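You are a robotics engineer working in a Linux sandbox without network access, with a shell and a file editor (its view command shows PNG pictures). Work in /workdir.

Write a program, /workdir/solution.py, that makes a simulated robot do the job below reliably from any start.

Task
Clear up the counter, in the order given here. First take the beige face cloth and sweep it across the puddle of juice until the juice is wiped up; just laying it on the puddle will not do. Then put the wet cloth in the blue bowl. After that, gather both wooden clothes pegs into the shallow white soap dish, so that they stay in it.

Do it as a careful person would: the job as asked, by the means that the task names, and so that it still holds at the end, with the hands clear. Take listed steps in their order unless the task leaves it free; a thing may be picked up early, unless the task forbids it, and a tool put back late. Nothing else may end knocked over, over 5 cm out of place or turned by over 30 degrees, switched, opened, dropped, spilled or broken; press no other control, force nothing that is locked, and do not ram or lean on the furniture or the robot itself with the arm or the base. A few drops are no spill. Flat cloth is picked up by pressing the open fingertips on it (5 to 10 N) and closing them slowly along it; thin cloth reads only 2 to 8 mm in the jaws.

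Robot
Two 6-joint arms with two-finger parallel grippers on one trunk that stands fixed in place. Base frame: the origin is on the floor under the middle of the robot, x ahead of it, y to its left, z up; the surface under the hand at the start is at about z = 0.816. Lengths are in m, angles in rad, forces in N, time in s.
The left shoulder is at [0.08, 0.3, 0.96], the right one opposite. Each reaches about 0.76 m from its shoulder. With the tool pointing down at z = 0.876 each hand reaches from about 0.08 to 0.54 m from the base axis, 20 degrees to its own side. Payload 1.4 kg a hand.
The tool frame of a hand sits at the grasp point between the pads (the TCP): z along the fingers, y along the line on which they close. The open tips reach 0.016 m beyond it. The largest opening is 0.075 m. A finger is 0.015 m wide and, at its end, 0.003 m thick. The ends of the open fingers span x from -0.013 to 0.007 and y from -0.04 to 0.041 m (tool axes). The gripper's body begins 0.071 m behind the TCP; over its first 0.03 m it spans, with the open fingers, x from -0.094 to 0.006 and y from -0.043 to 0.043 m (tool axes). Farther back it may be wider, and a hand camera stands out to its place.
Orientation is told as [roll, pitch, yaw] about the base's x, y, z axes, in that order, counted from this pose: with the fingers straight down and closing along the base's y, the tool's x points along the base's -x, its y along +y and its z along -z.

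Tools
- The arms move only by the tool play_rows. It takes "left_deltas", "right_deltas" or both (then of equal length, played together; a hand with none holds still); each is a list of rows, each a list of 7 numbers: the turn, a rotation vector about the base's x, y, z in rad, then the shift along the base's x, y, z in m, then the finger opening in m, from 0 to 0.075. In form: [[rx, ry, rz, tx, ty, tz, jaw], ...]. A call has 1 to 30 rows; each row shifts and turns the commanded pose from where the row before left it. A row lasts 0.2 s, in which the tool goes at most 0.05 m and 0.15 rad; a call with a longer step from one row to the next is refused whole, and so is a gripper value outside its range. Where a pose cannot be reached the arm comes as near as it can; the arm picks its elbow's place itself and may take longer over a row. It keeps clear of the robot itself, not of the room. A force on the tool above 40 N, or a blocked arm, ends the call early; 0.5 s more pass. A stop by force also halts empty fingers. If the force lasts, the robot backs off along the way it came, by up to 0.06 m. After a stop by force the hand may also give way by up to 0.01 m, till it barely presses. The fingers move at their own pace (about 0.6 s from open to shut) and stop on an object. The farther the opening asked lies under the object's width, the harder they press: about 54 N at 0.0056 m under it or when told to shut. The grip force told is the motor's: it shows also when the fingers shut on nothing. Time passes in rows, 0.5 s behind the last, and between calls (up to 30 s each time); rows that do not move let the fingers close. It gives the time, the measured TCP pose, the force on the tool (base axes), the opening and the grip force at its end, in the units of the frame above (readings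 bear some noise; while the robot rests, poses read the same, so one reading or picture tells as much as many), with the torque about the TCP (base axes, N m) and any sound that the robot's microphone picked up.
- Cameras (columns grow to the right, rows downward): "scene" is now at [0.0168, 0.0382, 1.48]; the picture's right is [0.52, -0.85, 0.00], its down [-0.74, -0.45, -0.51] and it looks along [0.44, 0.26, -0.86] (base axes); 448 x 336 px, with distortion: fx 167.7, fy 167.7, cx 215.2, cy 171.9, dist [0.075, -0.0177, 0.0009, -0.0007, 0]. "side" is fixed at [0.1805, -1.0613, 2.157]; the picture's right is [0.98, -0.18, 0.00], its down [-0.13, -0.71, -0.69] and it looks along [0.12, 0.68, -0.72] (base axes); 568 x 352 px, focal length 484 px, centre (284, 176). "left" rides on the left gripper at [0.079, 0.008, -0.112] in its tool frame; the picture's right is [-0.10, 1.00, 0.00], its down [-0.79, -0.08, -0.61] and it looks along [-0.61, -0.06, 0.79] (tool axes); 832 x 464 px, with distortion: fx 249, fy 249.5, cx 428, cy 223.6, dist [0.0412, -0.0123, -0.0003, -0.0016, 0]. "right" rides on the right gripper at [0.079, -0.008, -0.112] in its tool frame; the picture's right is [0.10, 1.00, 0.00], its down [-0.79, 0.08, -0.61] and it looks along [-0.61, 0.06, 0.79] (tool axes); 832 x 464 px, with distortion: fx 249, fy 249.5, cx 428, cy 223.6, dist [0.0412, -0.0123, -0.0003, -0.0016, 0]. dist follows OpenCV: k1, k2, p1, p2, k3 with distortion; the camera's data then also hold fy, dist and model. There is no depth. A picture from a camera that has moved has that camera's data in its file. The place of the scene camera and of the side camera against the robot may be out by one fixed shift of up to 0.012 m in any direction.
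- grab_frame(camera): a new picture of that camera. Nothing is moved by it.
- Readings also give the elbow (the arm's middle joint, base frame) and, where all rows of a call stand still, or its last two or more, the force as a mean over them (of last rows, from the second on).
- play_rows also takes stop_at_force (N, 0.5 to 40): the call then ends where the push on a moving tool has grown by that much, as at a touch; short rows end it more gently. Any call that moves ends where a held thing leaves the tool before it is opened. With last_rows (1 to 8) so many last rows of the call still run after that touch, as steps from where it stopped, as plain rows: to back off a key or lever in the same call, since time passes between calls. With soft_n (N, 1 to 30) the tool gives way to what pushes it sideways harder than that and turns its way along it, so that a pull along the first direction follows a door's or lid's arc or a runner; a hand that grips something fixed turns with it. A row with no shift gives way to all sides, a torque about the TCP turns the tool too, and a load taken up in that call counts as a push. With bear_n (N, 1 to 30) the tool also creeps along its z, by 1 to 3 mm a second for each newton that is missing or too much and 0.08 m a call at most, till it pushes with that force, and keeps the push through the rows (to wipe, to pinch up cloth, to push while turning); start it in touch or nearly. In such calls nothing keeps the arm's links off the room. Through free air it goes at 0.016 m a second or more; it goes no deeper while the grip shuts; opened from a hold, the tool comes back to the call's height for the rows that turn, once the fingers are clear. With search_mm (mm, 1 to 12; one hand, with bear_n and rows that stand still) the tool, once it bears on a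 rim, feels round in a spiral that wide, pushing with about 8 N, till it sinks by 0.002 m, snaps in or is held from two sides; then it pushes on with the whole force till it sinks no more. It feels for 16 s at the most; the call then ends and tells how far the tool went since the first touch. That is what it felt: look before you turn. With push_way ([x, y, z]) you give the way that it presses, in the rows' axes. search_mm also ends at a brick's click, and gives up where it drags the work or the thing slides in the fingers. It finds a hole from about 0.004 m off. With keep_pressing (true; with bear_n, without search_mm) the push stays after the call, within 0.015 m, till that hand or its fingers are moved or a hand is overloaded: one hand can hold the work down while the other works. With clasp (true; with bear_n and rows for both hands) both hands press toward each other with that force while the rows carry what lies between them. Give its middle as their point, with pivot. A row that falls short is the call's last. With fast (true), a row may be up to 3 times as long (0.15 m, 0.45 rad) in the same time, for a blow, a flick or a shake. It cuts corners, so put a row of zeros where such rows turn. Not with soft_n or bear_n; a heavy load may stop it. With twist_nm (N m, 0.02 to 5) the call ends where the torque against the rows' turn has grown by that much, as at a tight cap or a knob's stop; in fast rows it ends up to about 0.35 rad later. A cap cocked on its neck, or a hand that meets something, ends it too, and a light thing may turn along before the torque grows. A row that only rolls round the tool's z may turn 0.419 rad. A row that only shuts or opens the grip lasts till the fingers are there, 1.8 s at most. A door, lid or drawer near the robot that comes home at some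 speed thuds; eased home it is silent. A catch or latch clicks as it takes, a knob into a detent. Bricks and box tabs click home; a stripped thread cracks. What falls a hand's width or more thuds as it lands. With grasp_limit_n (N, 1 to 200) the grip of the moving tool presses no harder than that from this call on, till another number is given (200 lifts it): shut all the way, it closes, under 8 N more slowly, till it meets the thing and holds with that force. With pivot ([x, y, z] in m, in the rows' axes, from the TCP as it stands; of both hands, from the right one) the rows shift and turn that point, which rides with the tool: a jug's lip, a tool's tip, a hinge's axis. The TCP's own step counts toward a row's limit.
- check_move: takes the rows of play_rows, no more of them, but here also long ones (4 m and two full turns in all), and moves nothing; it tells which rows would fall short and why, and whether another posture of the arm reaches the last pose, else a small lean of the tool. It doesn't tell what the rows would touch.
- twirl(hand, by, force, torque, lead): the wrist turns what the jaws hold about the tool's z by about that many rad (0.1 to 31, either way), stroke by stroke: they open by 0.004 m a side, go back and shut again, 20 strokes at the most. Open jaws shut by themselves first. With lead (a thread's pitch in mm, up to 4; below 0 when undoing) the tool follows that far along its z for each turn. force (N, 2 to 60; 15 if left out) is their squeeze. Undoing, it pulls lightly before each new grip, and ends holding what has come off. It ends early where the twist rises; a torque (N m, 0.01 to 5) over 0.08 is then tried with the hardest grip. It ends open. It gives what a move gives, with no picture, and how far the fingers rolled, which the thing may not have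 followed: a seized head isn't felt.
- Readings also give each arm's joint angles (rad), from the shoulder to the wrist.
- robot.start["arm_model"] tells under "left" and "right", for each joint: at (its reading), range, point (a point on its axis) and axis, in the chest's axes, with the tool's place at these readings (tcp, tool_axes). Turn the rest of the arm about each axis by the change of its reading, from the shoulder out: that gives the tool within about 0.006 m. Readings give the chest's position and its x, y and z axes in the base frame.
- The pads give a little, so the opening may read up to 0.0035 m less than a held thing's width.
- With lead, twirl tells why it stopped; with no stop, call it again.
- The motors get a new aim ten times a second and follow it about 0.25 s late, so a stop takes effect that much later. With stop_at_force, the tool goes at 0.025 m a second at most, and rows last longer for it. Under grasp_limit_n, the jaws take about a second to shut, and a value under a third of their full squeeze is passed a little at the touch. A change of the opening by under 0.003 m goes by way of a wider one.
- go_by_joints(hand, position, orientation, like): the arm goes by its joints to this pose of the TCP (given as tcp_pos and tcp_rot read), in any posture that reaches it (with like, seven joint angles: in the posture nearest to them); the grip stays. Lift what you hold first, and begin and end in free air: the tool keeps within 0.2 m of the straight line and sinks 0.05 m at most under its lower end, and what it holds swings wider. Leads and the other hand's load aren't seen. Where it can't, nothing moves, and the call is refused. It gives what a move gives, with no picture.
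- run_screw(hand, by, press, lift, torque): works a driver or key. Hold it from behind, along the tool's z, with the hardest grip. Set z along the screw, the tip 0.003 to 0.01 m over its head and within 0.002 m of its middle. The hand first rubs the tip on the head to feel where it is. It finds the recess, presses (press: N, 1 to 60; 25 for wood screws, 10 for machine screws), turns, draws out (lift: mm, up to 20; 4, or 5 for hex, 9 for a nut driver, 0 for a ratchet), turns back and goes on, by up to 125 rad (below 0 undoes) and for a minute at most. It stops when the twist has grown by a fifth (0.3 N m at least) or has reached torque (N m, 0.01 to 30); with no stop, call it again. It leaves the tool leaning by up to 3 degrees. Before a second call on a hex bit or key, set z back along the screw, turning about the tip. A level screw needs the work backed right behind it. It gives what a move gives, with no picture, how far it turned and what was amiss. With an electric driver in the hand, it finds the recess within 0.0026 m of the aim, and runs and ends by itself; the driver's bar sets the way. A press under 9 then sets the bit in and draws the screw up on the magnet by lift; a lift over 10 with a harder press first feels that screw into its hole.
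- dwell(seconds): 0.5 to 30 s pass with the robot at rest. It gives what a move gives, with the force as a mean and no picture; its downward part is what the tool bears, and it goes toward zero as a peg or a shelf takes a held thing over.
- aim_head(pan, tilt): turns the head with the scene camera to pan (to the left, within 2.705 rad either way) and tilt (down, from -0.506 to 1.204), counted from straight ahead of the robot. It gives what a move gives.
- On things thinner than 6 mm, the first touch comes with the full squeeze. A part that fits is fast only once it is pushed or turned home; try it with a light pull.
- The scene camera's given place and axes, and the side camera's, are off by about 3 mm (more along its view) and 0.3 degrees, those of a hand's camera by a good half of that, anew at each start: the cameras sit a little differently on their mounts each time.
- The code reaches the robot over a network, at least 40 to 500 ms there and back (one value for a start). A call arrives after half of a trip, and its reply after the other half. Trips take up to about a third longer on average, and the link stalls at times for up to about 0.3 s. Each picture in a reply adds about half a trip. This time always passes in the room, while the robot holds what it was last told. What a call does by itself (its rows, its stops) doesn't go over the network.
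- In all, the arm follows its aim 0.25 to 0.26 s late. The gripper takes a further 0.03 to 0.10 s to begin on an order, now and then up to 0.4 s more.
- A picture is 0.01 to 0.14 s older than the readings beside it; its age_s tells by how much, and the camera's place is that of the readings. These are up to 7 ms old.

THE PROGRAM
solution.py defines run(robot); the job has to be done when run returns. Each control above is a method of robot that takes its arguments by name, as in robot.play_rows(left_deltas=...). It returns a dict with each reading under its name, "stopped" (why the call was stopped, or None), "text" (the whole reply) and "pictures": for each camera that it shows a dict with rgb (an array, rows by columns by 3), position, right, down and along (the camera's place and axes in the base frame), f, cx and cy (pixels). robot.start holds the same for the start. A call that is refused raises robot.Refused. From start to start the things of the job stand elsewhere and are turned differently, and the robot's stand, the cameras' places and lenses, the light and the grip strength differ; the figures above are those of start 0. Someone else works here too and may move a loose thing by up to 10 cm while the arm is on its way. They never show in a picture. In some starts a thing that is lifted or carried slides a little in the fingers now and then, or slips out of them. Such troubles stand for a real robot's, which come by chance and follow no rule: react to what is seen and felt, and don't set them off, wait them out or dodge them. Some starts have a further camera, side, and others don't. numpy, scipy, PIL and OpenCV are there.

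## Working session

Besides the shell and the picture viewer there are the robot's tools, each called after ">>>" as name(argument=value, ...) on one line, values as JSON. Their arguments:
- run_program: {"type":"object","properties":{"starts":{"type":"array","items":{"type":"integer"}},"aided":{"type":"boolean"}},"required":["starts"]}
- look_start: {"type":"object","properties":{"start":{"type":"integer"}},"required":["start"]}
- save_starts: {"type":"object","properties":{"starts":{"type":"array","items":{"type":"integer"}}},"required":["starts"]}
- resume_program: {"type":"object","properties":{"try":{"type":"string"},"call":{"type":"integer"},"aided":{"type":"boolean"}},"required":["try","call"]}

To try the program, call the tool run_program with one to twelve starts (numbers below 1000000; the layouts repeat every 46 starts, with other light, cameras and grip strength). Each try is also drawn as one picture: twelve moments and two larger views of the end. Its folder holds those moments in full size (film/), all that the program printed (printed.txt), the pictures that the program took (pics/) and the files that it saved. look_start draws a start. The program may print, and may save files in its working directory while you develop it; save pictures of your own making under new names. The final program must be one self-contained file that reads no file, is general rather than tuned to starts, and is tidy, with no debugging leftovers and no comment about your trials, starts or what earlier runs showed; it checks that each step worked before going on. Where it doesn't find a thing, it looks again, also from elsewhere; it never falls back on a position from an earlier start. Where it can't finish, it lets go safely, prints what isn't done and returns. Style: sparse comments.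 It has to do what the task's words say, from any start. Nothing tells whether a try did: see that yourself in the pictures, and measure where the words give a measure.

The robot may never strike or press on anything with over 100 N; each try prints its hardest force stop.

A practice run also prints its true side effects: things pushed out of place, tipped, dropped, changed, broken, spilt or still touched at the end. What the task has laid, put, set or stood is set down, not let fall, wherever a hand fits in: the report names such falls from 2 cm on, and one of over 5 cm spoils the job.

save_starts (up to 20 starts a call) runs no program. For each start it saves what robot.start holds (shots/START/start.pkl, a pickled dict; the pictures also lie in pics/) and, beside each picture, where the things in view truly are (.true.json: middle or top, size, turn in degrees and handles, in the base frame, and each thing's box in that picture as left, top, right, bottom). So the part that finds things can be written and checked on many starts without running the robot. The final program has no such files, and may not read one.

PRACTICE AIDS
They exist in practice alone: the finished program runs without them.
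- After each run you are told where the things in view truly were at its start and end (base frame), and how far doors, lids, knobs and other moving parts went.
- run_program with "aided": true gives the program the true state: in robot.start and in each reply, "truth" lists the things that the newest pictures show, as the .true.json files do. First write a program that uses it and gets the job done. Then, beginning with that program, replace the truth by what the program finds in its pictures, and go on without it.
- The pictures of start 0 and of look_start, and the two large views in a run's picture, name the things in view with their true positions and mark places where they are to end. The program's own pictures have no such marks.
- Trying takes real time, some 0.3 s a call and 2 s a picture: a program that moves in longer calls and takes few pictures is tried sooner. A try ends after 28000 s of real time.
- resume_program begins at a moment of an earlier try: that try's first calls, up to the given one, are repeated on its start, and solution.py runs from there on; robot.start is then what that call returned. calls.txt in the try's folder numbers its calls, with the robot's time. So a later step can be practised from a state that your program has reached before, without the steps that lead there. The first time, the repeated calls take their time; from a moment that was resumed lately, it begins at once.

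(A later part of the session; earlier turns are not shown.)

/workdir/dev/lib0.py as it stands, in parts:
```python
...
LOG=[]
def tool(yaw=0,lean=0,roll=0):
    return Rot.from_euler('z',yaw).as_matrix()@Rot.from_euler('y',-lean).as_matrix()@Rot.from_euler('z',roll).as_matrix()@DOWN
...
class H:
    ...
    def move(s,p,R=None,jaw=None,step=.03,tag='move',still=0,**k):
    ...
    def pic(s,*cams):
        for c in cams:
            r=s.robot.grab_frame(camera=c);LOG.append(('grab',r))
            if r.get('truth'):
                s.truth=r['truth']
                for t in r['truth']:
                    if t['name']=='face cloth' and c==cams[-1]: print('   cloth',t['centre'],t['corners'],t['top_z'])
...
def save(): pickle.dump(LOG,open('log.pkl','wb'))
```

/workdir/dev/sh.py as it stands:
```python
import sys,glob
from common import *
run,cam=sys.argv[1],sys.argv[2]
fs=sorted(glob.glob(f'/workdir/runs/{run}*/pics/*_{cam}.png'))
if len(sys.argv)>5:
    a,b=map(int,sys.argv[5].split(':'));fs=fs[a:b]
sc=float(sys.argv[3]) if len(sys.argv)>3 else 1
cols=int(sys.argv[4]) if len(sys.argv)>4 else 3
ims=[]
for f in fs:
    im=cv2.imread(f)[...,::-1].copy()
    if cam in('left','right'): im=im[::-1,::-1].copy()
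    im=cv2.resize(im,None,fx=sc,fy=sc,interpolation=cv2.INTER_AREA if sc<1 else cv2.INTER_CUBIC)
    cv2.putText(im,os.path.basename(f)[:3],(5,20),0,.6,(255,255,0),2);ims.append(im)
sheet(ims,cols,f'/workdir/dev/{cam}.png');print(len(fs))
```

>>> resume_program(try="005_start1", call=37, aided=true)

```text
start 1: the program ran to its end; ended at 59 s after 28 calls; force stops 0; side effects: none; picture: runs/006_start1/film.png
truly, at the start (base frame, m): face cloth middle [0.715, 0.278, 0.82]; small plastic bowl middle [0.52, 0.0, 0.852], turned -90.0 degrees; clothes peg middle [0.388, 0.258, 0.821], turned -134.0 degrees; soap dish middle [0.496, 0.372, 0.828], turned -92.0 degrees; clothes peg middle [0.388, 0.013, 0.821], turned 23.0 degrees; top towel drawer middle [0.543, 0.194, 0.657], slid to 0.0 (shut 0.0, open 0.4); nail brush middle [0.68, 0.08, 0.833], turned -5.0 degrees; sponge middle [0.68, -0.03, 0.832]; left cupboard door middle [0.359, -0.291, 0.443], turned to 0.0 degrees (shut 0.0, open 95.0)
truly, at the end (base frame, m): face cloth middle [0.533, 0.005, 0.851]; small plastic bowl middle [0.52, 0.0, 0.852], turned -90.0 degrees; clothes peg middle [0.388, 0.258, 0.821], turned -134.0 degrees; soap dish middle [0.496, 0.372, 0.828], turned -92.0 degrees; clothes peg middle [0.388, 0.013, 0.821], turned 23.0 degrees; nail brush middle [0.68, 0.08, 0.833], turned -5.0 degrees; top towel drawer middle [0.543, 0.194, 0.657], slid to 0.0 (shut 0.0, open 0.4); sponge middle [0.68, -0.03, 0.832]; left cupboard door middle [0.359, -0.291, 0.443], turned to 0.0 degrees (shut 0.0, open 95.0)
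truly, parts that move: top towel drawer slides from 0 (shut) to 400 (open) mm: 0 at the start, 0 to 0 on the way, 0 at the end; left cupboard door turns from 0 (shut) to 95 (open) degrees: 0 at the start, 0 to 0 on the way, 0 at the end; shower gel bottle flip lid turns from 0 (shut) to 150 (open) degrees: -0 at the start, -0 to -0 on the way, -0 at the end; conditioner bottle flip lid turns from 0 (shut) to 150 (open) degrees: -0 at the start, -0 to -0 on the way, -0 at the end; cream cleaner flip lid turns from 0 (shut) to 150 (open) degrees: -0 at the start, -0 to -0 on the way, -0 at the end; spray bottle trigger turns from 0 (shut) to 20 (open) degrees: -0 at the start, -0 to -0 on the way, -0 at the end; second towel drawer slides from 0 (shut) to 400 (open) mm: 0 at the start, 0 to 0 on the way, 0 at the end
move 36.3 [0.5177, 0.2948, 1.0677] [0.005, -0.574, -0.028] F [0.3, -1.4, -0.7] T [0.03, 0.01, -0.02] jaw 0.0033 57.7 None []
   cloth [0.53, 0.292, 0.977] [[0.608, 0.301, 0.931], [0.461, 0.339, 0.963], [0.467, 0.267, 1.024], [0.585, 0.235, 0.946]] 1.056
move 40.9 [0.5229, 0.0055, 1.0752] [-0.018, -0.789, -0.53] F [0.4, 0.7, -0.1] T [0.0, 0.06, 0.19] jaw 0.0032 58.3 None []
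   cloth [0.541, -0.003, 0.983] [[0.613, -0.027, 0.939], [0.513, 0.067, 0.959], [0.472, 0.003, 1.025], [0.563, -0.077, 0.954]] 1.062
move 43.4 [0.5209, -0.001, 1.0042] [-0.002, -0.669, -0.573] F [-5.3, 4.0, -1.0] T [-0.03, -0.08, 0.19] jaw 0.0032 57.9 None []
   cloth [0.541, -0.001, 0.916] [[0.62, 0.006, 0.901], [0.506, 0.063, 0.891], [0.473, -0.011, 0.96], [0.592, -0.057, 0.887]] 0.99
move 45.6 [0.5202, -0.0003, 0.939] [0.002, -0.525, -0.585] F [-12.4, 7.1, -4.8] T [0.03, -0.13, 0.15] jaw 0.0032 58.2 None []
   cloth [0.534, 0.002, 0.864] [[0.591, 0.019, 0.873], [0.508, 0.06, 0.844], [0.469, -0.01, 0.898], [0.558, -0.057, 0.862]] 0.926
move 47.5 [0.521, -0.0022, 0.8894] [0.002, -0.48, -0.586] F [4.9, -4.3, 2.7] T [0.04, 0.07, 0.13] jaw 0.0032 58.5 None []
   cloth [0.535, 0.004, 0.848] [[0.59, 0.019, 0.872], [0.52, 0.061, 0.842], [0.471, -0.007, 0.847], [0.554, -0.053, 0.845]] 0.883
open 53.6 [0.5209, -0.0024, 0.8885] [0.005, -0.478, -0.595] F [-2.9, 1.7, 1.1] T [0.0, -0.05, 0.06] jaw 0.0301 0.0 None []
   cloth [0.534, 0.004, 0.849] [[0.59, 0.019, 0.872], [0.483, 0.049, 0.844], [0.465, 0.005, 0.844], [0.557, -0.055, 0.862]] 0.884
move 55.7 [0.4983, 0.0149, 0.9799] [-0.002, -0.487, -0.588] F [-0.9, 0.4, -2.5] T [0.0, -0.09, 0.02] jaw 0.0301 0.0 None []
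   cloth [0.533, 0.005, 0.851] [[0.59, 0.019, 0.872], [0.483, 0.049, 0.844], [0.464, 0.012, 0.846], [0.559, -0.056, 0.861]] 0.893
move 58.1 [0.4202, 0.1984, 0.9882] [-0.007, -0.105, 0.0] F [2.5, -0.3, -0.1] T [-0.03, -0.03, -0.06] jaw 0.0746 0.1 None []
   cloth [0.533, 0.005, 0.851] [[0.59, 0.019, 0.872], [0.483, 0.049, 0.844], [0.464, 0.012, 0.846], [0.559, -0.056, 0.861]] 0.893
```

```bash
cd /workdir; cut -c1-260 runs/006*/printed.txt | head -24; cd dev; python3 sh.py 006 side 1 3; python3 sh.py 006 left .7 3
```

```text
move 36.3 [0.5177, 0.2948, 1.0677] [0.005, -0.574, -0.028] F [0.3, -1.4, -0.7] T [0.03, 0.01, -0.02] jaw 0.0033 57.7 None []
   cloth [0.53, 0.292, 0.977] [[0.608, 0.301, 0.931], [0.461, 0.339, 0.963], [0.467, 0.267, 1.024], [0.585, 0.235, 0.946]] 1.056
move 40.9 [0.5229, 0.0055, 1.0752] [-0.018, -0.789, -0.53] F [0.4, 0.7, -0.1] T [0.0, 0.06, 0.19] jaw 0.0032 58.3 None []
   cloth [0.541, -0.003, 0.983] [[0.613, -0.027, 0.939], [0.513, 0.067, 0.959], [0.472, 0.003, 1.025], [0.563, -0.077, 0.954]] 1.062
move 43.4 [0.5209, -0.001, 1.0042] [-0.002, -0.669, -0.573] F [-5.3, 4.0, -1.0] T [-0.03, -0.08, 0.19] jaw 0.0032 57.9 None []
   cloth [0.541, -0.001, 0.916] [[0.62, 0.006, 0.901], [0.506, 0.063, 0.891], [0.473, -0.011, 0.96], [0.592, -0.057, 0.887]] 0.99
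move 45.6 [0.5202, -0.0003, 0.939] [0.002, -0.525, -0.585] F [-12.4, 7.1, -4.8] T [0.03, -0.13, 0.15] jaw 0.0032 58.2 None []
   cloth [0.534, 0.002, 0.864] [[0.591, 0.019, 0.873], [0.508, 0.06, 0.844], [0.469, -0.01, 0.898], [0.558, -0.057, 0.862]] 0.926
move 47.5 [0.521, -0.0022, 0.8894] [0.002, -0.48, -0.586] F [4.9, -4.3, 2.7] T [0.04, 0.07, 0.13] jaw 0.0032 58.5 None []
   cloth [0.535, 0.004, 0.848] [[0.59, 0.019, 0.872], [0.52, 0.061, 0.842], [0.471, -0.007, 0.847], [0.554, -0.053, 0.845]] 0.883
open 53.6 [0.5209, -0.0024, 0.8885] [0.005, -0.478, -0.595] F [-2.9, 1.7, 1.1] T [0.0, -0.05, 0.06] jaw 0.0301 0.0 None []
   cloth [0.534, 0.004, 0.849] [[0.59, 0.019, 0.872], [0.483, 0.049, 0.844], [0.465, 0.005, 0.844], [0.557, -0.055, 0.862]] 0.884
move 55.7 [0.4983, 0.0149, 0.9799] [-0.002, -0.487, -0.588] F [-0.9, 0.4, -2.5] T [0.0, -0.09, 0.02] jaw 0.0301 0.0 None []
   cloth [0.533, 0.005, 0.851] [[0.59, 0.019, 0.872], [0.483, 0.049, 0.844], [0.464, 0.012, 0.846], [0.559, -0.056, 0.861]] 0.893
move 58.1 [0.4202, 0.1984, 0.9882] [-0.007, -0.105, 0.0] F [2.5, -0.3, -0.1] T [-0.03, -0.03, -0.06] jaw 0.0746 0.1 None []
   cloth [0.533, 0.005, 0.851] [[0.59, 0.019, 0.872], [0.483, 0.049, 0.844], [0.464, 0.012, 0.846], [0.559, -0.056, 0.861]] 0.893
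8
8
```

View /workdir/dev/side.png

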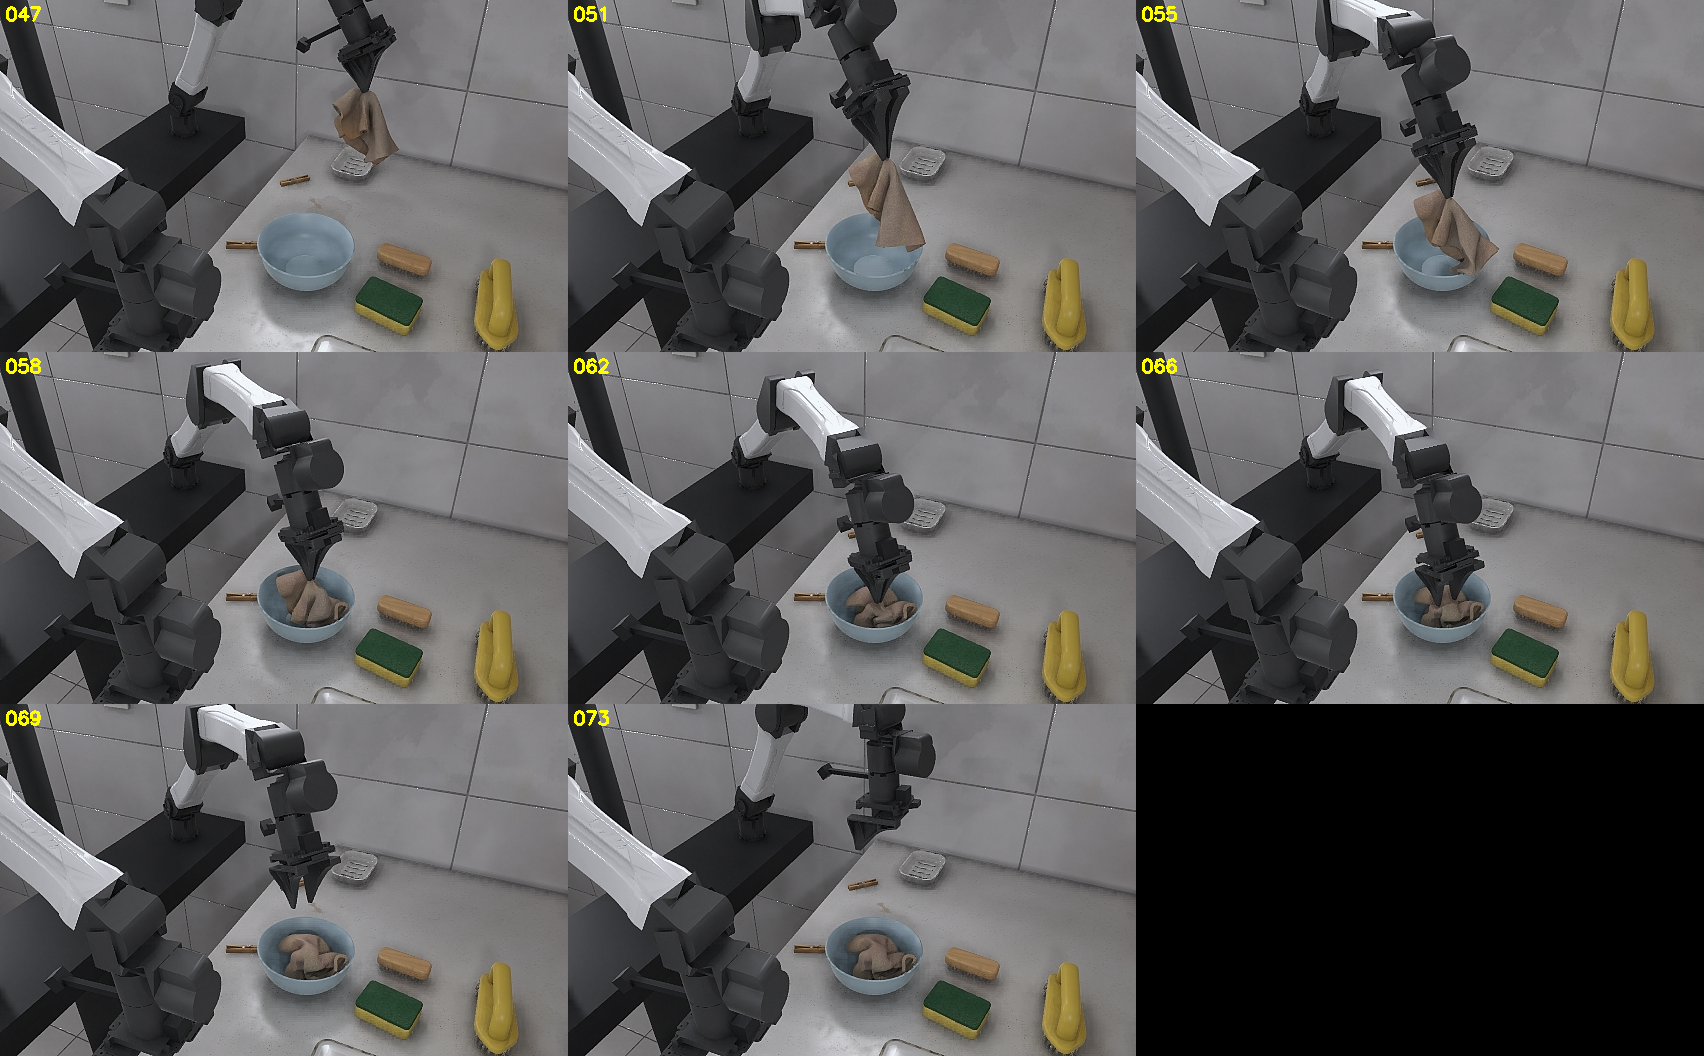

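View /workdir/dev/left.png

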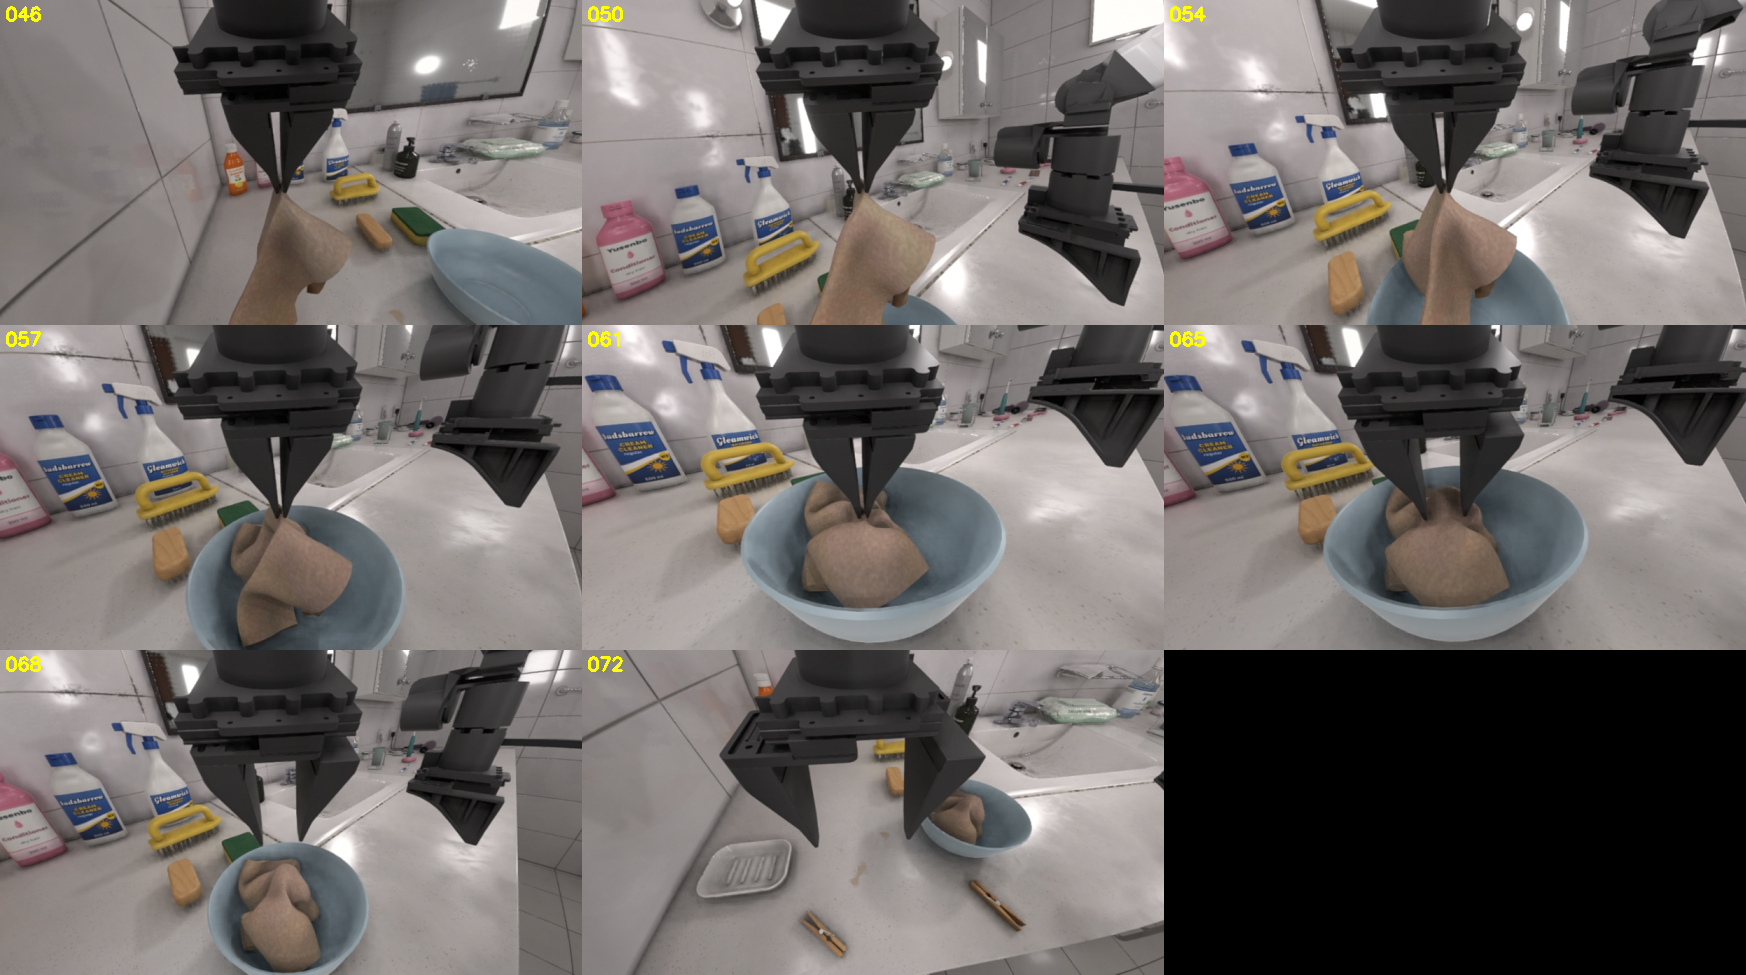

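```bash
cd /workdir; cat > dev/e3.py <<'E'
def run(robot):
    try: go(robot)
    finally: save()
def go(robot):
    h=H(robot);D=np.radians
    LOG.append(('start',robot.start))
    h.move([.36,.3,1.0],tool(0,D(0)),still=2,jaw=0);h.pic('left')
    h.r=robot.aim_head(pan=.3,tilt=.9)
    h.move([.33,.12,1.0],tool(D(-10),D(0)),still=2);h.pic('left')
    h.move([.3,.3,1.02],tool(0,D(5)),still=2);h.pic('left')
    h.move([.25,.36,1.0],tool(D(15),D(10)),still=2);h.pic('left','scene')
    h.move([.48,.3,1.05],tool(0,D(20)),still=2);h.pic('left')
    h.move([.48,.25,.93],tool(D(-10),D(0)),still=2);h.pic('left')
    h.move([.62,.28,.95],tool(0,D(32)),still=2);h.pic('left')
    h.move([.48,.1,1.02],tool(D(-25),D(25)),still=2);h.pic('left')
    h.move([.43,.2,.96],tool(D(-15),0,D(-45)),still=2);h.pic('left')
    h.move([.43,.2,.93],tool(D(-15),0,D(-90)),still=2);h.pic('left')
    h.move([.43,.25,.93],tool(D(-5),0,D(0)),still=2);h.pic('left')
    h.move([.43,.25,.96],tool(D(-5),0,D(45)),still=2);h.pic('left')
    h.move([.43,.25,.93],tool(D(-5),0,D(90)),still=2);h.pic('left')
    h.move([.43,.25,.87],tool(D(-5),0,D(0)),still=2);h.pic('left')
    h.move([.36,.3,1.0],tool(0,D(0)),still=2);h.pic('left')
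E
cat dev/lib0.py dev/e3.py > solution.py
```

```text
(no output)
```

>>> run_program(starts=[2,5,9,14], aided=true)

```text
start 2: the program ran to its end; ended at 41 s after 32 calls; force stops 0; side effects: none; picture: runs/007_start2/film.png
truly, at the start (base frame, m): face cloth middle [0.765, 0.328, 0.82]; small plastic bowl middle [0.504, -0.018, 0.852], turned -83.0 degrees; clothes peg middle [0.449, 0.296, 0.821], turned -44.0 degrees; soap dish middle [0.551, 0.418, 0.828], turned -33.0 degrees; clothes peg middle [0.42, 0.184, 0.821], turned 62.0 degrees; top towel drawer middle [0.593, 0.244, 0.657], slid to 0.0 (shut 0.0, open 0.4); nail brush middle [0.73, 0.13, 0.833], turned -5.0 degrees; sponge middle [0.73, 0.02, 0.832]; left cupboard door middle [0.409, -0.241, 0.443], turned to 0.0 degrees (shut 0.0, open 95.0)
truly, at the end (base frame, m): face cloth middle [0.765, 0.328, 0.82]; small plastic bowl middle [0.504, -0.018, 0.852], turned -83.0 degrees; clothes peg middle [0.449, 0.296, 0.821], turned -44.0 degrees; soap dish middle [0.551, 0.418, 0.828], turned -33.0 degrees; clothes peg middle [0.42, 0.184, 0.821], turned 62.0 degrees; top towel drawer middle [0.593, 0.244, 0.657], slid to 0.0 (shut 0.0, open 0.4); nail brush middle [0.73, 0.13, 0.833], turned -5.0 degrees; left cupboard door middle [0.409, -0.241, 0.443], turned to 0.0 degrees (shut 0.0, open 95.0)
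truly, parts that move: top towel drawer slides from 0 (shut) to 400 (open) mm: 0 at the start, 0 to 0 on the way, 0 at the end; left cupboard door turns from 0 (shut) to 95 (open) degrees: 0 at the start, 0 to 0 on the way, 0 at the end
4, 0.2478, 0.931] [-0.006, -0.003, -0.178] F [-4.2, 1.4, -1.7] T [0.0, -0.03, 0.06] jaw 0.0001 43.5 None []
   cloth [0.765, 0.328, 0.82] [[0.883, 0.232, 0.819], [0.867, 0.44, 0.819], [0.648, 0.427, 0.819], [0.665, 0.212, 0.819]] 0.832
move 17.3 [0.6171, 0.2779, 0.9474] [0.004, -0.539, -0.012] F [-4.2, 0.6, -2.4] T [-0.01, -0.01, -0.03] jaw 0.0001 42.8 None []
   cloth [0.765, 0.328, 0.82] [[0.883, 0.232, 0.819], [0.867, 0.44, 0.819], [0.648, 0.427, 0.819], [0.665, 0.212, 0.819]] 0.832
move 20.0 [0.4818, 0.1018, 1.0137] [0.005, -0.429, -0.431] F [0.6, -0.1, -1.4] T [0.02, -0.03, -0.07] jaw 0.0001 42.4 None []
   cloth [0.765, 0.328, 0.82] [[0.883, 0.232, 0.819], [0.867, 0.44, 0.819], [0.648, 0.427, 0.819], [0.665, 0.212, 0.819]] 0.832
move 22.6 [0.4294, 0.1977, 0.9637] [-0.01, -0.023, -1.042] F [4.8, -2.2, 0.4] T [-0.03, 0.0, 0.0] jaw 0.0001 42.8 None []
   cloth [0.765, 0.328, 0.82] [[0.883, 0.232, 0.819], [0.867, 0.44, 0.819], [0.648, 0.427, 0.819], [0.665, 0.212, 0.819]] 0.832
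move 25.1 [0.4299, 0.2027, 0.9294] [-0.007, 0.004, -1.826] F [4.4, -1.2, 1.2] T [-0.01, 0.07, 0.04] jaw 0.0001 43.2 None []
   cloth [0.765, 0.328, 0.82] [[0.883, 0.232, 0.819], [0.867, 0.44, 0.819], [0.648, 0.427, 0.819], [0.665, 0.212, 0.819]] 0.832
move 29.2 [0.43, 0.2509, 0.9341] [0.012, -0.003, -0.105] F [0.8, -0.2, 1.0] T [-0.01, 0.04, -0.03] jaw 0.0001 42.9 None []
   cloth [0.765, 0.328, 0.82] [[0.883, 0.232, 0.819], [0.867, 0.44, 0.819], [0.648, 0.427, 0.819], [0.665, 0.212, 0.819]] 0.832
move 31.8 [0.433, 0.2511, 0.9559] [0.007, 0.001, 0.7] F [4.7, -1.0, 0.2] T [0.05, -0.06, -0.04] jaw 0.0001 43.1 None []
   cloth [0.765, 0.328, 0.82] [[0.883, 0.232, 0.819], [0.867, 0.44, 0.819], [0.648, 0.427, 0.819], [0.665, 0.212, 0.819]] 0.832
move 34.3 [0.4273, 0.249, 0.9314] [0.007, 0.002, 1.476] F [3.5, -1.2, 0.5] T [0.06, 0.05, -0.02] jaw 0.0001 43.0 None []
   cloth [0.765, 0.328, 0.82] [[0.883, 0.232, 0.819], [0.867, 0.44, 0.819], [0.648, 0.427, 0.819], [0.665, 0.212, 0.819]] 0.832
move 38.2 [0.4301, 0.2511, 0.8753] [-0.011, -0.003, -0.07] F [0.3, 1.4, -0.2] T [-0.07, 0.04, 0.04] jaw 0.0001 42.9 None []
   cloth [0.765, 0.328, 0.82] [[0.883, 0.232, 0.819], [0.867, 0.44, 0.819], [0.648, 0.427, 0.819], [0.665, 0.212, 0.819]] 0.832
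move 40.5 [0.3592, 0.2962, 0.9911] [-0.004, 0.018, -0.007] F [0.2, 0.0, -1.0] T [-0.06, -0.02, 0.05] jaw 0.0001 43.2 None []
   cloth [0.765, 0.328, 0.82] [[0.883, 0.232, 0.819], [0.867, 0.44, 0.819], [0.648, 0.427, 0.819], [0.665, 0.212, 0.819]] 0.832

start 5: the program ran to its end; ended at 40 s after 32 calls; force stops 0; side effects: none; picture: runs/007_start5/film.png
truly, at the start (base frame, m): face cloth middle [0.715, 0.278, 0.82]; small plastic bowl middle [0.425, -0.043, 0.852], turned 91.0 degrees; clothes peg middle [0.406, 0.226, 0.821], turned 31.0 degrees; soap dish middle [0.469, 0.325, 0.828], turned 9.0 degrees; clothes peg middle [0.424, 0.131, 0.821], turned 5.0 degrees; top towel drawer middle [0.543, 0.194, 0.657], slid to 0.0 (shut 0.0, open 0.4); nail brush middle [0.68, 0.08, 0.833], turned -5.0 degrees; sponge middle [0.68, -0.03, 0.832]; left cupboard door middle [0.359, -0.291, 0.443], turned to 0.0 degrees (shut 0.0, open 95.0)
truly, at the end (base frame, m): face cloth middle [0.715, 0.278, 0.82]; small plastic bowl middle [0.425, -0.043, 0.852], turned 91.0 degrees; clothes peg middle [0.406, 0.226, 0.821], turned 31.0 degrees; soap dish middle [0.469, 0.325, 0.828], turned 9.0 degrees; clothes peg middle [0.424, 0.131, 0.821], turned 5.0 degrees; sponge middle [0.68, -0.03, 0.832]; top towel drawer middle [0.543, 0.194, 0.657], slid to 0.0 (shut 0.0, open 0.4); nail brush middle [0.68, 0.08, 0.833], turned -5.0 degrees; left cupboard door middle [0.359, -0.291, 0.443], turned to 0.0 degrees (shut 0.0, open 95.0)
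truly, parts that move: top towel drawer slides from 0 (shut) to 400 (open) mm: 0 at the start, 0 to 0 on the way, 0 at the end; left cupboard door turns from 0 (shut) to 95 (open) degrees: 0 at the start, 0 to 0 on the way, 0 at the end; shower gel bottle flip lid turns from 0 (shut) to 150 (open) degrees: -0 at the start, -0 to -0 on the way, -0 at the end; conditioner bottle flip lid turns from 0 (shut) to 150 (open) degrees: -0 at the start, -0 to -0 on the way, -0 at the end; cream cleaner flip lid turns from 0 (shut) to 150 (open) degrees: -0 at the start, -0 to -0 on the way, -0 at the end
 0.819]] 0.832
move 14.7 [0.482, 0.2515, 0.9302] [-0.002, 0.0, -0.171] F [-5.0, 0.2, -0.8] T [-0.03, -0.01, 0.07] jaw 0.0 43.0 None []
   cloth [0.715, 0.278, 0.82] [[0.833, 0.182, 0.819], [0.817, 0.39, 0.819], [0.598, 0.377, 0.819], [0.615, 0.162, 0.819]] 0.832
move 16.9 [0.619, 0.276, 0.9497] [0.007, -0.555, -0.019] F [-4.4, 1.3, -0.7] T [-0.03, 0.02, -0.06] jaw 0.0 43.4 None []
   cloth [0.715, 0.278, 0.82] [[0.833, 0.182, 0.819], [0.817, 0.39, 0.819], [0.598, 0.377, 0.819], [0.615, 0.162, 0.819]] 0.832
move 19.6 [0.48, 0.1009, 1.0081] [0.004, -0.419, -0.436] F [-0.1, 0.0, -1.8] T [-0.01, -0.02, -0.01] jaw 0.0 42.5 None []
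   cloth [0.715, 0.278, 0.82] [[0.833, 0.182, 0.819], [0.817, 0.39, 0.819], [0.598, 0.377, 0.819], [0.615, 0.162, 0.819]] 0.832
move 22.1 [0.4317, 0.1998, 0.967] [-0.004, -0.025, -1.037] F [3.8, -0.9, 1.5] T [-0.05, -0.01, 0.04] jaw 0.0 43.0 None []
   cloth [0.715, 0.278, 0.82] [[0.833, 0.182, 0.819], [0.817, 0.39, 0.819], [0.598, 0.377, 0.819], [0.615, 0.162, 0.819]] 0.832
move 24.6 [0.4294, 0.2018, 0.9281] [-0.007, 0.003, -1.834] F [4.8, -1.3, 0.6] T [-0.06, 0.03, 0.01] jaw 0.0 43.3 None []
   cloth [0.715, 0.278, 0.82] [[0.833, 0.182, 0.819], [0.817, 0.39, 0.819], [0.598, 0.377, 0.819], [0.615, 0.162, 0.819]] 0.832
move 28.7 [0.4289, 0.2491, 0.934] [0.01, 0.0, -0.101] F [-0.6, -0.3, 0.1] T [0.02, 0.02, -0.04] jaw 0.0 42.8 None []
   cloth [0.715, 0.278, 0.82] [[0.833, 0.182, 0.819], [0.817, 0.39, 0.819], [0.598, 0.377, 0.819], [0.615, 0.162, 0.819]] 0.832
move 31.2 [0.4311, 0.2494, 0.9551] [0.012, 0.005, 0.696] F [1.9, -0.4, -0.4] T [0.06, -0.05, -0.03] jaw 0.0 42.9 None []
   cloth [0.715, 0.278, 0.82] [[0.833, 0.182, 0.819], [0.817, 0.39, 0.819], [0.598, 0.377, 0.819], [0.615, 0.162, 0.819]] 0.832
move 33.7 [0.4292, 0.2495, 0.9297] [0.002, -0.003, 1.485] F [4.3, -1.2, 0.2] T [0.03, 0.02, -0.05] jaw 0.0 43.0 None []
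   cloth [0.715, 0.278, 0.82] [[0.833, 0.182, 0.819], [0.817, 0.39, 0.819], [0.598, 0.377, 0.819], [0.615, 0.162, 0.819]] 0.832
move 37.5 [0.431, 0.2518, 0.8775] [-0.011, -0.002, -0.066] F [-2.8, 0.3, 1.4] T [0.1, 0.03, 0.04] jaw 0.0 43.0 None []
   cloth [0.715, 0.278, 0.82] [[0.833, 0.182, 0.819], [0.817, 0.39, 0.819], [0.598, 0.377, 0.819], [0.615, 0.162, 0.819]] 0.832
move 39.6 [0.3579, 0.2962, 0.9919] [-0.007, 0.023, -0.009] F [0.1, 0.4, -1.3] T [-0.05, -0.01, 0.03] jaw 0.0 42.8 None []
   cloth [0.715, 0.278, 0.82] [[0.833, 0.182, 0.819], [0.817, 0.39, 0.819], [0.598, 0.377, 0.819], [0.615, 0.162, 0.819]] 0.832

start 9: the program ran to its end; ended at 39 s after 32 calls; force stops 0; side effects: none; picture: runs/007_start9/film.png
truly, at the start (base frame, m): face cloth middle [0.715, 0.378, 0.82]; small plastic bowl middle [0.468, -0.014, 0.852], turned 165.0 degrees; clothes peg middle [0.478, 0.369, 0.821], turned 9.0 degrees; soap dish middle [0.5, 0.486, 0.828], turned -94.0 degrees; clothes peg middle [0.397, 0.269, 0.821], turned 55.0 degrees; top towel drawer middle [0.543, 0.294, 0.657], slid to 0.0 (shut 0.0, open 0.4); nail brush middle [0.68, 0.18, 0.833], turned -5.0 degrees; sponge middle [0.68, 0.07, 0.832]
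truly, at the end (base frame, m): face cloth middle [0.715, 0.378, 0.82]; small plastic bowl middle [0.468, -0.014, 0.852], turned 165.0 degrees; clothes peg middle [0.478, 0.369, 0.821], turned 9.0 degrees; soap dish middle [0.5, 0.486, 0.828], turned -94.0 degrees; clothes peg middle [0.397, 0.269, 0.821], turned 55.0 degrees; nail brush middle [0.68, 0.18, 0.833], turned -5.0 degrees; top towel drawer middle [0.543, 0.294, 0.657], slid to 0.0 (shut 0.0, open 0.4); sponge middle [0.68, 0.07, 0.832]
truly, parts that move: top towel drawer slides from 0 (shut) to 400 (open) mm: 0 at the start, 0 to 0 on the way, 0 at the end; cream cleaner flip lid turns from 0 (shut) to 150 (open) degrees: -0 at the start, -0 to -0 on the way, -0 at the end; conditioner bottle flip lid turns from 0 (shut) to 150 (open) degrees: -0 at the start, -0 to -0 on the way, -0 at the end; shower gel bottle flip lid turns from 0 (shut) to 150 (open) degrees: -0 at the start, -0 to -0 on the way, -0 at the end; second towel drawer slides from 0 (shut) to 400 (open) mm: 0 at the start, 0 to 0 on the way, 0 at the end
819]] 0.832
move 14.5 [0.4797, 0.2502, 0.9337] [-0.007, -0.002, -0.173] F [-2.2, 1.4, 0.2] T [-0.05, 0.08, 0.01] jaw 0.0 37.2 None []
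   cloth [0.715, 0.378, 0.82] [[0.833, 0.282, 0.819], [0.817, 0.49, 0.819], [0.598, 0.477, 0.819], [0.615, 0.262, 0.819]] 0.832
move 16.6 [0.6214, 0.2773, 0.9492] [0.012, -0.553, -0.018] F [-5.8, -0.2, -0.4] T [0.01, -0.02, -0.01] jaw 0.0 37.7 None []
   cloth [0.715, 0.378, 0.82] [[0.833, 0.282, 0.819], [0.817, 0.49, 0.819], [0.598, 0.477, 0.819], [0.615, 0.262, 0.819]] 0.832
move 19.2 [0.4811, 0.1016, 1.009] [0.0, -0.419, -0.428] F [-0.1, 0.3, -2.8] T [-0.02, -0.05, -0.02] jaw 0.0 37.0 None []
   cloth [0.715, 0.378, 0.82] [[0.833, 0.282, 0.819], [0.817, 0.49, 0.819], [0.598, 0.477, 0.819], [0.615, 0.262, 0.819]] 0.832
move 21.7 [0.4295, 0.1976, 0.9657] [-0.005, -0.023, -1.044] F [3.4, -1.7, 1.5] T [-0.04, 0.02, 0.0] jaw 0.0 37.1 None []
   cloth [0.715, 0.378, 0.82] [[0.833, 0.282, 0.819], [0.817, 0.49, 0.819], [0.598, 0.477, 0.819], [0.615, 0.262, 0.819]] 0.832
move 24.2 [0.4286, 0.2037, 0.9282] [-0.009, 0.003, -1.822] F [3.5, -1.0, 1.9] T [-0.01, 0.07, 0.03] jaw 0.0 36.6 None []
   cloth [0.715, 0.378, 0.82] [[0.833, 0.282, 0.819], [0.817, 0.49, 0.819], [0.598, 0.477, 0.819], [0.615, 0.262, 0.819]] 0.832
move 28.2 [0.4299, 0.2492, 0.9333] [0.016, 0.002, -0.108] F [-0.7, 0.1, 0.1] T [0.02, 0.01, -0.01] jaw 0.0 36.8 None []
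   cloth [0.715, 0.378, 0.82] [[0.833, 0.282, 0.819], [0.817, 0.49, 0.819], [0.598, 0.477, 0.819], [0.615, 0.262, 0.819]] 0.832
move 30.7 [0.4324, 0.2507, 0.9542] [0.005, 0.003, 0.699] F [4.1, -0.4, 1.1] T [0.03, -0.04, -0.03] jaw 0.0 37.4 None []
   cloth [0.715, 0.378, 0.82] [[0.833, 0.282, 0.819], [0.817, 0.49, 0.819], [0.598, 0.477, 0.819], [0.615, 0.262, 0.819]] 0.832
move 33.1 [0.4274, 0.2483, 0.9317] [0.007, 0.0, 1.489] F [4.7, -0.2, 0.6] T [-0.02, 0.04, -0.05] jaw 0.0 37.1 None []
   cloth [0.715, 0.378, 0.82] [[0.833, 0.282, 0.819], [0.817, 0.49, 0.819], [0.598, 0.477, 0.819], [0.615, 0.262, 0.819]] 0.832
move 37.0 [0.4317, 0.2523, 0.8768] [-0.012, -0.007, -0.077] F [0.0, 0.6, 1.1] T [0.0, 0.03, 0.04] jaw 0.0 37.0 None []
   cloth [0.715, 0.378, 0.82] [[0.833, 0.282, 0.819], [0.817, 0.49, 0.819], [0.598, 0.477, 0.819], [0.615, 0.262, 0.819]] 0.832
move 39.2 [0.3599, 0.2964, 0.9903] [-0.006, 0.016, -0.009] F [0.6, 0.4, -1.5] T [-0.01, -0.05, 0.02] jaw 0.0 37.2 None []
   cloth [0.715, 0.378, 0.82] [[0.833, 0.282, 0.819], [0.817, 0.49, 0.819], [0.598, 0.477, 0.819], [0.615, 0.262, 0.819]] 0.832

start 14: the program ran to its end; ended at 51 s after 32 calls; force stops 0; side effects: none; picture: runs/007_start14/film.png
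truly, at the start (base frame, m): face cloth middle [0.765, 0.278, 0.82]; small plastic bowl middle [0.51, -0.093, 0.852], turned -45.0 degrees; clothes peg middle [0.429, 0.173, 0.821], turned -164.0 degrees; soap dish middle [0.446, 0.352, 0.828], turned 3.0 degrees; clothes peg middle [0.42, 0.105, 0.821], turned 87.0 degrees; top towel drawer middle [0.593, 0.194, 0.657], slid to 0.0 (shut 0.0, open 0.4); nail brush middle [0.73, 0.08, 0.833], turned -5.0 degrees; sponge middle [0.73, -0.03, 0.832]; left cupboard door middle [0.409, -0.291, 0.443], turned to 0.0 degrees (shut 0.0, open 95.0)
truly, at the end (base frame, m): face cloth middle [0.765, 0.278, 0.82]; small plastic bowl middle [0.51, -0.093, 0.852], turned -45.0 degrees; clothes peg middle [0.429, 0.173, 0.821], turned -164.0 degrees; soap dish middle [0.446, 0.352, 0.828], turned 3.0 degrees; clothes peg middle [0.42, 0.105, 0.821], turned 87.0 degrees; top towel drawer middle [0.593, 0.194, 0.657], slid to 0.0 (shut 0.0, open 0.4); sponge middle [0.73, -0.03, 0.832]; left cupboard door middle [0.409, -0.291, 0.443], turned to 0.0 degrees (shut 0.0, open 95.0)
truly, parts that move: top towel drawer slides from 0 (shut) to 400 (open) mm: 0 at the start, 0 to 0 on the way, 0 at the end; left cupboard door turns from 0 (shut) to 95 (open) degrees: 0 at the start, 0 to 0 on the way, 0 at the end
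, 0.9315] [-0.002, -0.005, -0.182] F [-10.9, 1.0, -3.0] T [0.02, -0.03, 0.05] jaw 0.0001 40.3 None []
   cloth [0.765, 0.278, 0.82] [[0.883, 0.182, 0.819], [0.867, 0.39, 0.819], [0.648, 0.377, 0.819], [0.665, 0.162, 0.819]] 0.832
move 22.2 [0.6183, 0.2753, 0.9534] [-0.002, -0.555, -0.018] F [-3.3, -0.8, -0.2] T [0.03, 0.03, -0.04] jaw 0.0001 40.7 None []
   cloth [0.765, 0.278, 0.82] [[0.883, 0.182, 0.819], [0.867, 0.39, 0.819], [0.648, 0.377, 0.819], [0.665, 0.162, 0.819]] 0.832
move 25.5 [0.4805, 0.1029, 1.009] [0.005, -0.415, -0.424] F [-1.0, 1.0, -1.8] T [-0.04, -0.03, 0.03] jaw 0.0001 40.9 None []
   cloth [0.765, 0.278, 0.82] [[0.883, 0.182, 0.819], [0.867, 0.39, 0.819], [0.648, 0.377, 0.819], [0.665, 0.162, 0.819]] 0.832
move 28.6 [0.4308, 0.1965, 0.9628] [-0.002, -0.015, -1.047] F [4.3, -1.0, 1.3] T [-0.04, 0.0, 0.03] jaw 0.0001 39.8 None []
   cloth [0.765, 0.278, 0.82] [[0.883, 0.182, 0.819], [0.867, 0.39, 0.819], [0.648, 0.377, 0.819], [0.665, 0.162, 0.819]] 0.832
move 31.8 [0.43, 0.2043, 0.9278] [-0.01, -0.002, -1.824] F [4.6, -2.0, 1.4] T [0.01, 0.01, 0.05] jaw 0.0001 40.1 None []
   cloth [0.765, 0.278, 0.82] [[0.883, 0.182, 0.819], [0.867, 0.39, 0.819], [0.648, 0.377, 0.819], [0.665, 0.162, 0.819]] 0.832
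move 36.6 [0.4287, 0.2475, 0.9338] [0.014, -0.001, -0.106] F [-2.2, -0.3, -0.6] T [0.01, 0.02, -0.05] jaw 0.0001 40.4 None []
   cloth [0.765, 0.278, 0.82] [[0.883, 0.182, 0.819], [0.867, 0.39, 0.819], [0.648, 0.377, 0.819], [0.665, 0.162, 0.819]] 0.832
move 39.8 [0.4325, 0.2502, 0.9545] [0.003, 0.008, 0.693] F [5.2, 0.1, 1.0] T [0.05, -0.01, -0.02] jaw 0.0001 40.3 None []
   cloth [0.765, 0.278, 0.82] [[0.883, 0.182, 0.819], [0.867, 0.39, 0.819], [0.648, 0.377, 0.819], [0.665, 0.162, 0.819]] 0.832
move 42.9 [0.4281, 0.2481, 0.9319] [0.007, 0.002, 1.484] F [3.3, -1.4, -0.1] T [-0.04, -0.01, -0.05] jaw 0.0001 40.7 None []
   cloth [0.765, 0.278, 0.82] [[0.883, 0.182, 0.819], [0.867, 0.39, 0.819], [0.648, 0.377, 0.819], [0.665, 0.162, 0.819]] 0.832
move 47.4 [0.4312, 0.2542, 0.8779] [-0.009, -0.016, -0.063] F [-1.3, 0.9, 0.8] T [0.01, 0.03, 0.0] jaw 0.0001 40.3 None []
   cloth [0.765, 0.278, 0.82] [[0.883, 0.182, 0.819], [0.867, 0.39, 0.819], [0.648, 0.377, 0.819], [0.665, 0.162, 0.819]] 0.832
move 50.2 [0.3581, 0.2972, 0.9893] [-0.007, 0.029, -0.01] F [0.5, -0.2, -2.2] T [-0.03, -0.04, 0.03] jaw 0.0001 40.6 None []
   cloth [0.765, 0.278, 0.82] [[0.883, 0.182, 0.819], [0.867, 0.39, 0.819], [0.648, 0.377, 0.819], [0.665, 0.162, 0.819]] 0.832
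```

```bash
cd /workdir; ls runs; cd dev; python3 sh.py 007 left .7 3
```

```text
004_start0
005_start1
006_start1
007_start14
007_start2
007_start5
007_start9
64
```

View /workdir/dev/left.png

```text
read_image /workdir/dev/left.png failed: ret.returncode=1, ret.stderr=b'convert: the picture is 1746x7150 pixels; each side may be at most 4096\n'
```

```bash
cd /workdir/dev; python3 sh.py 007_start14 left .55 4
```

```text
16
```

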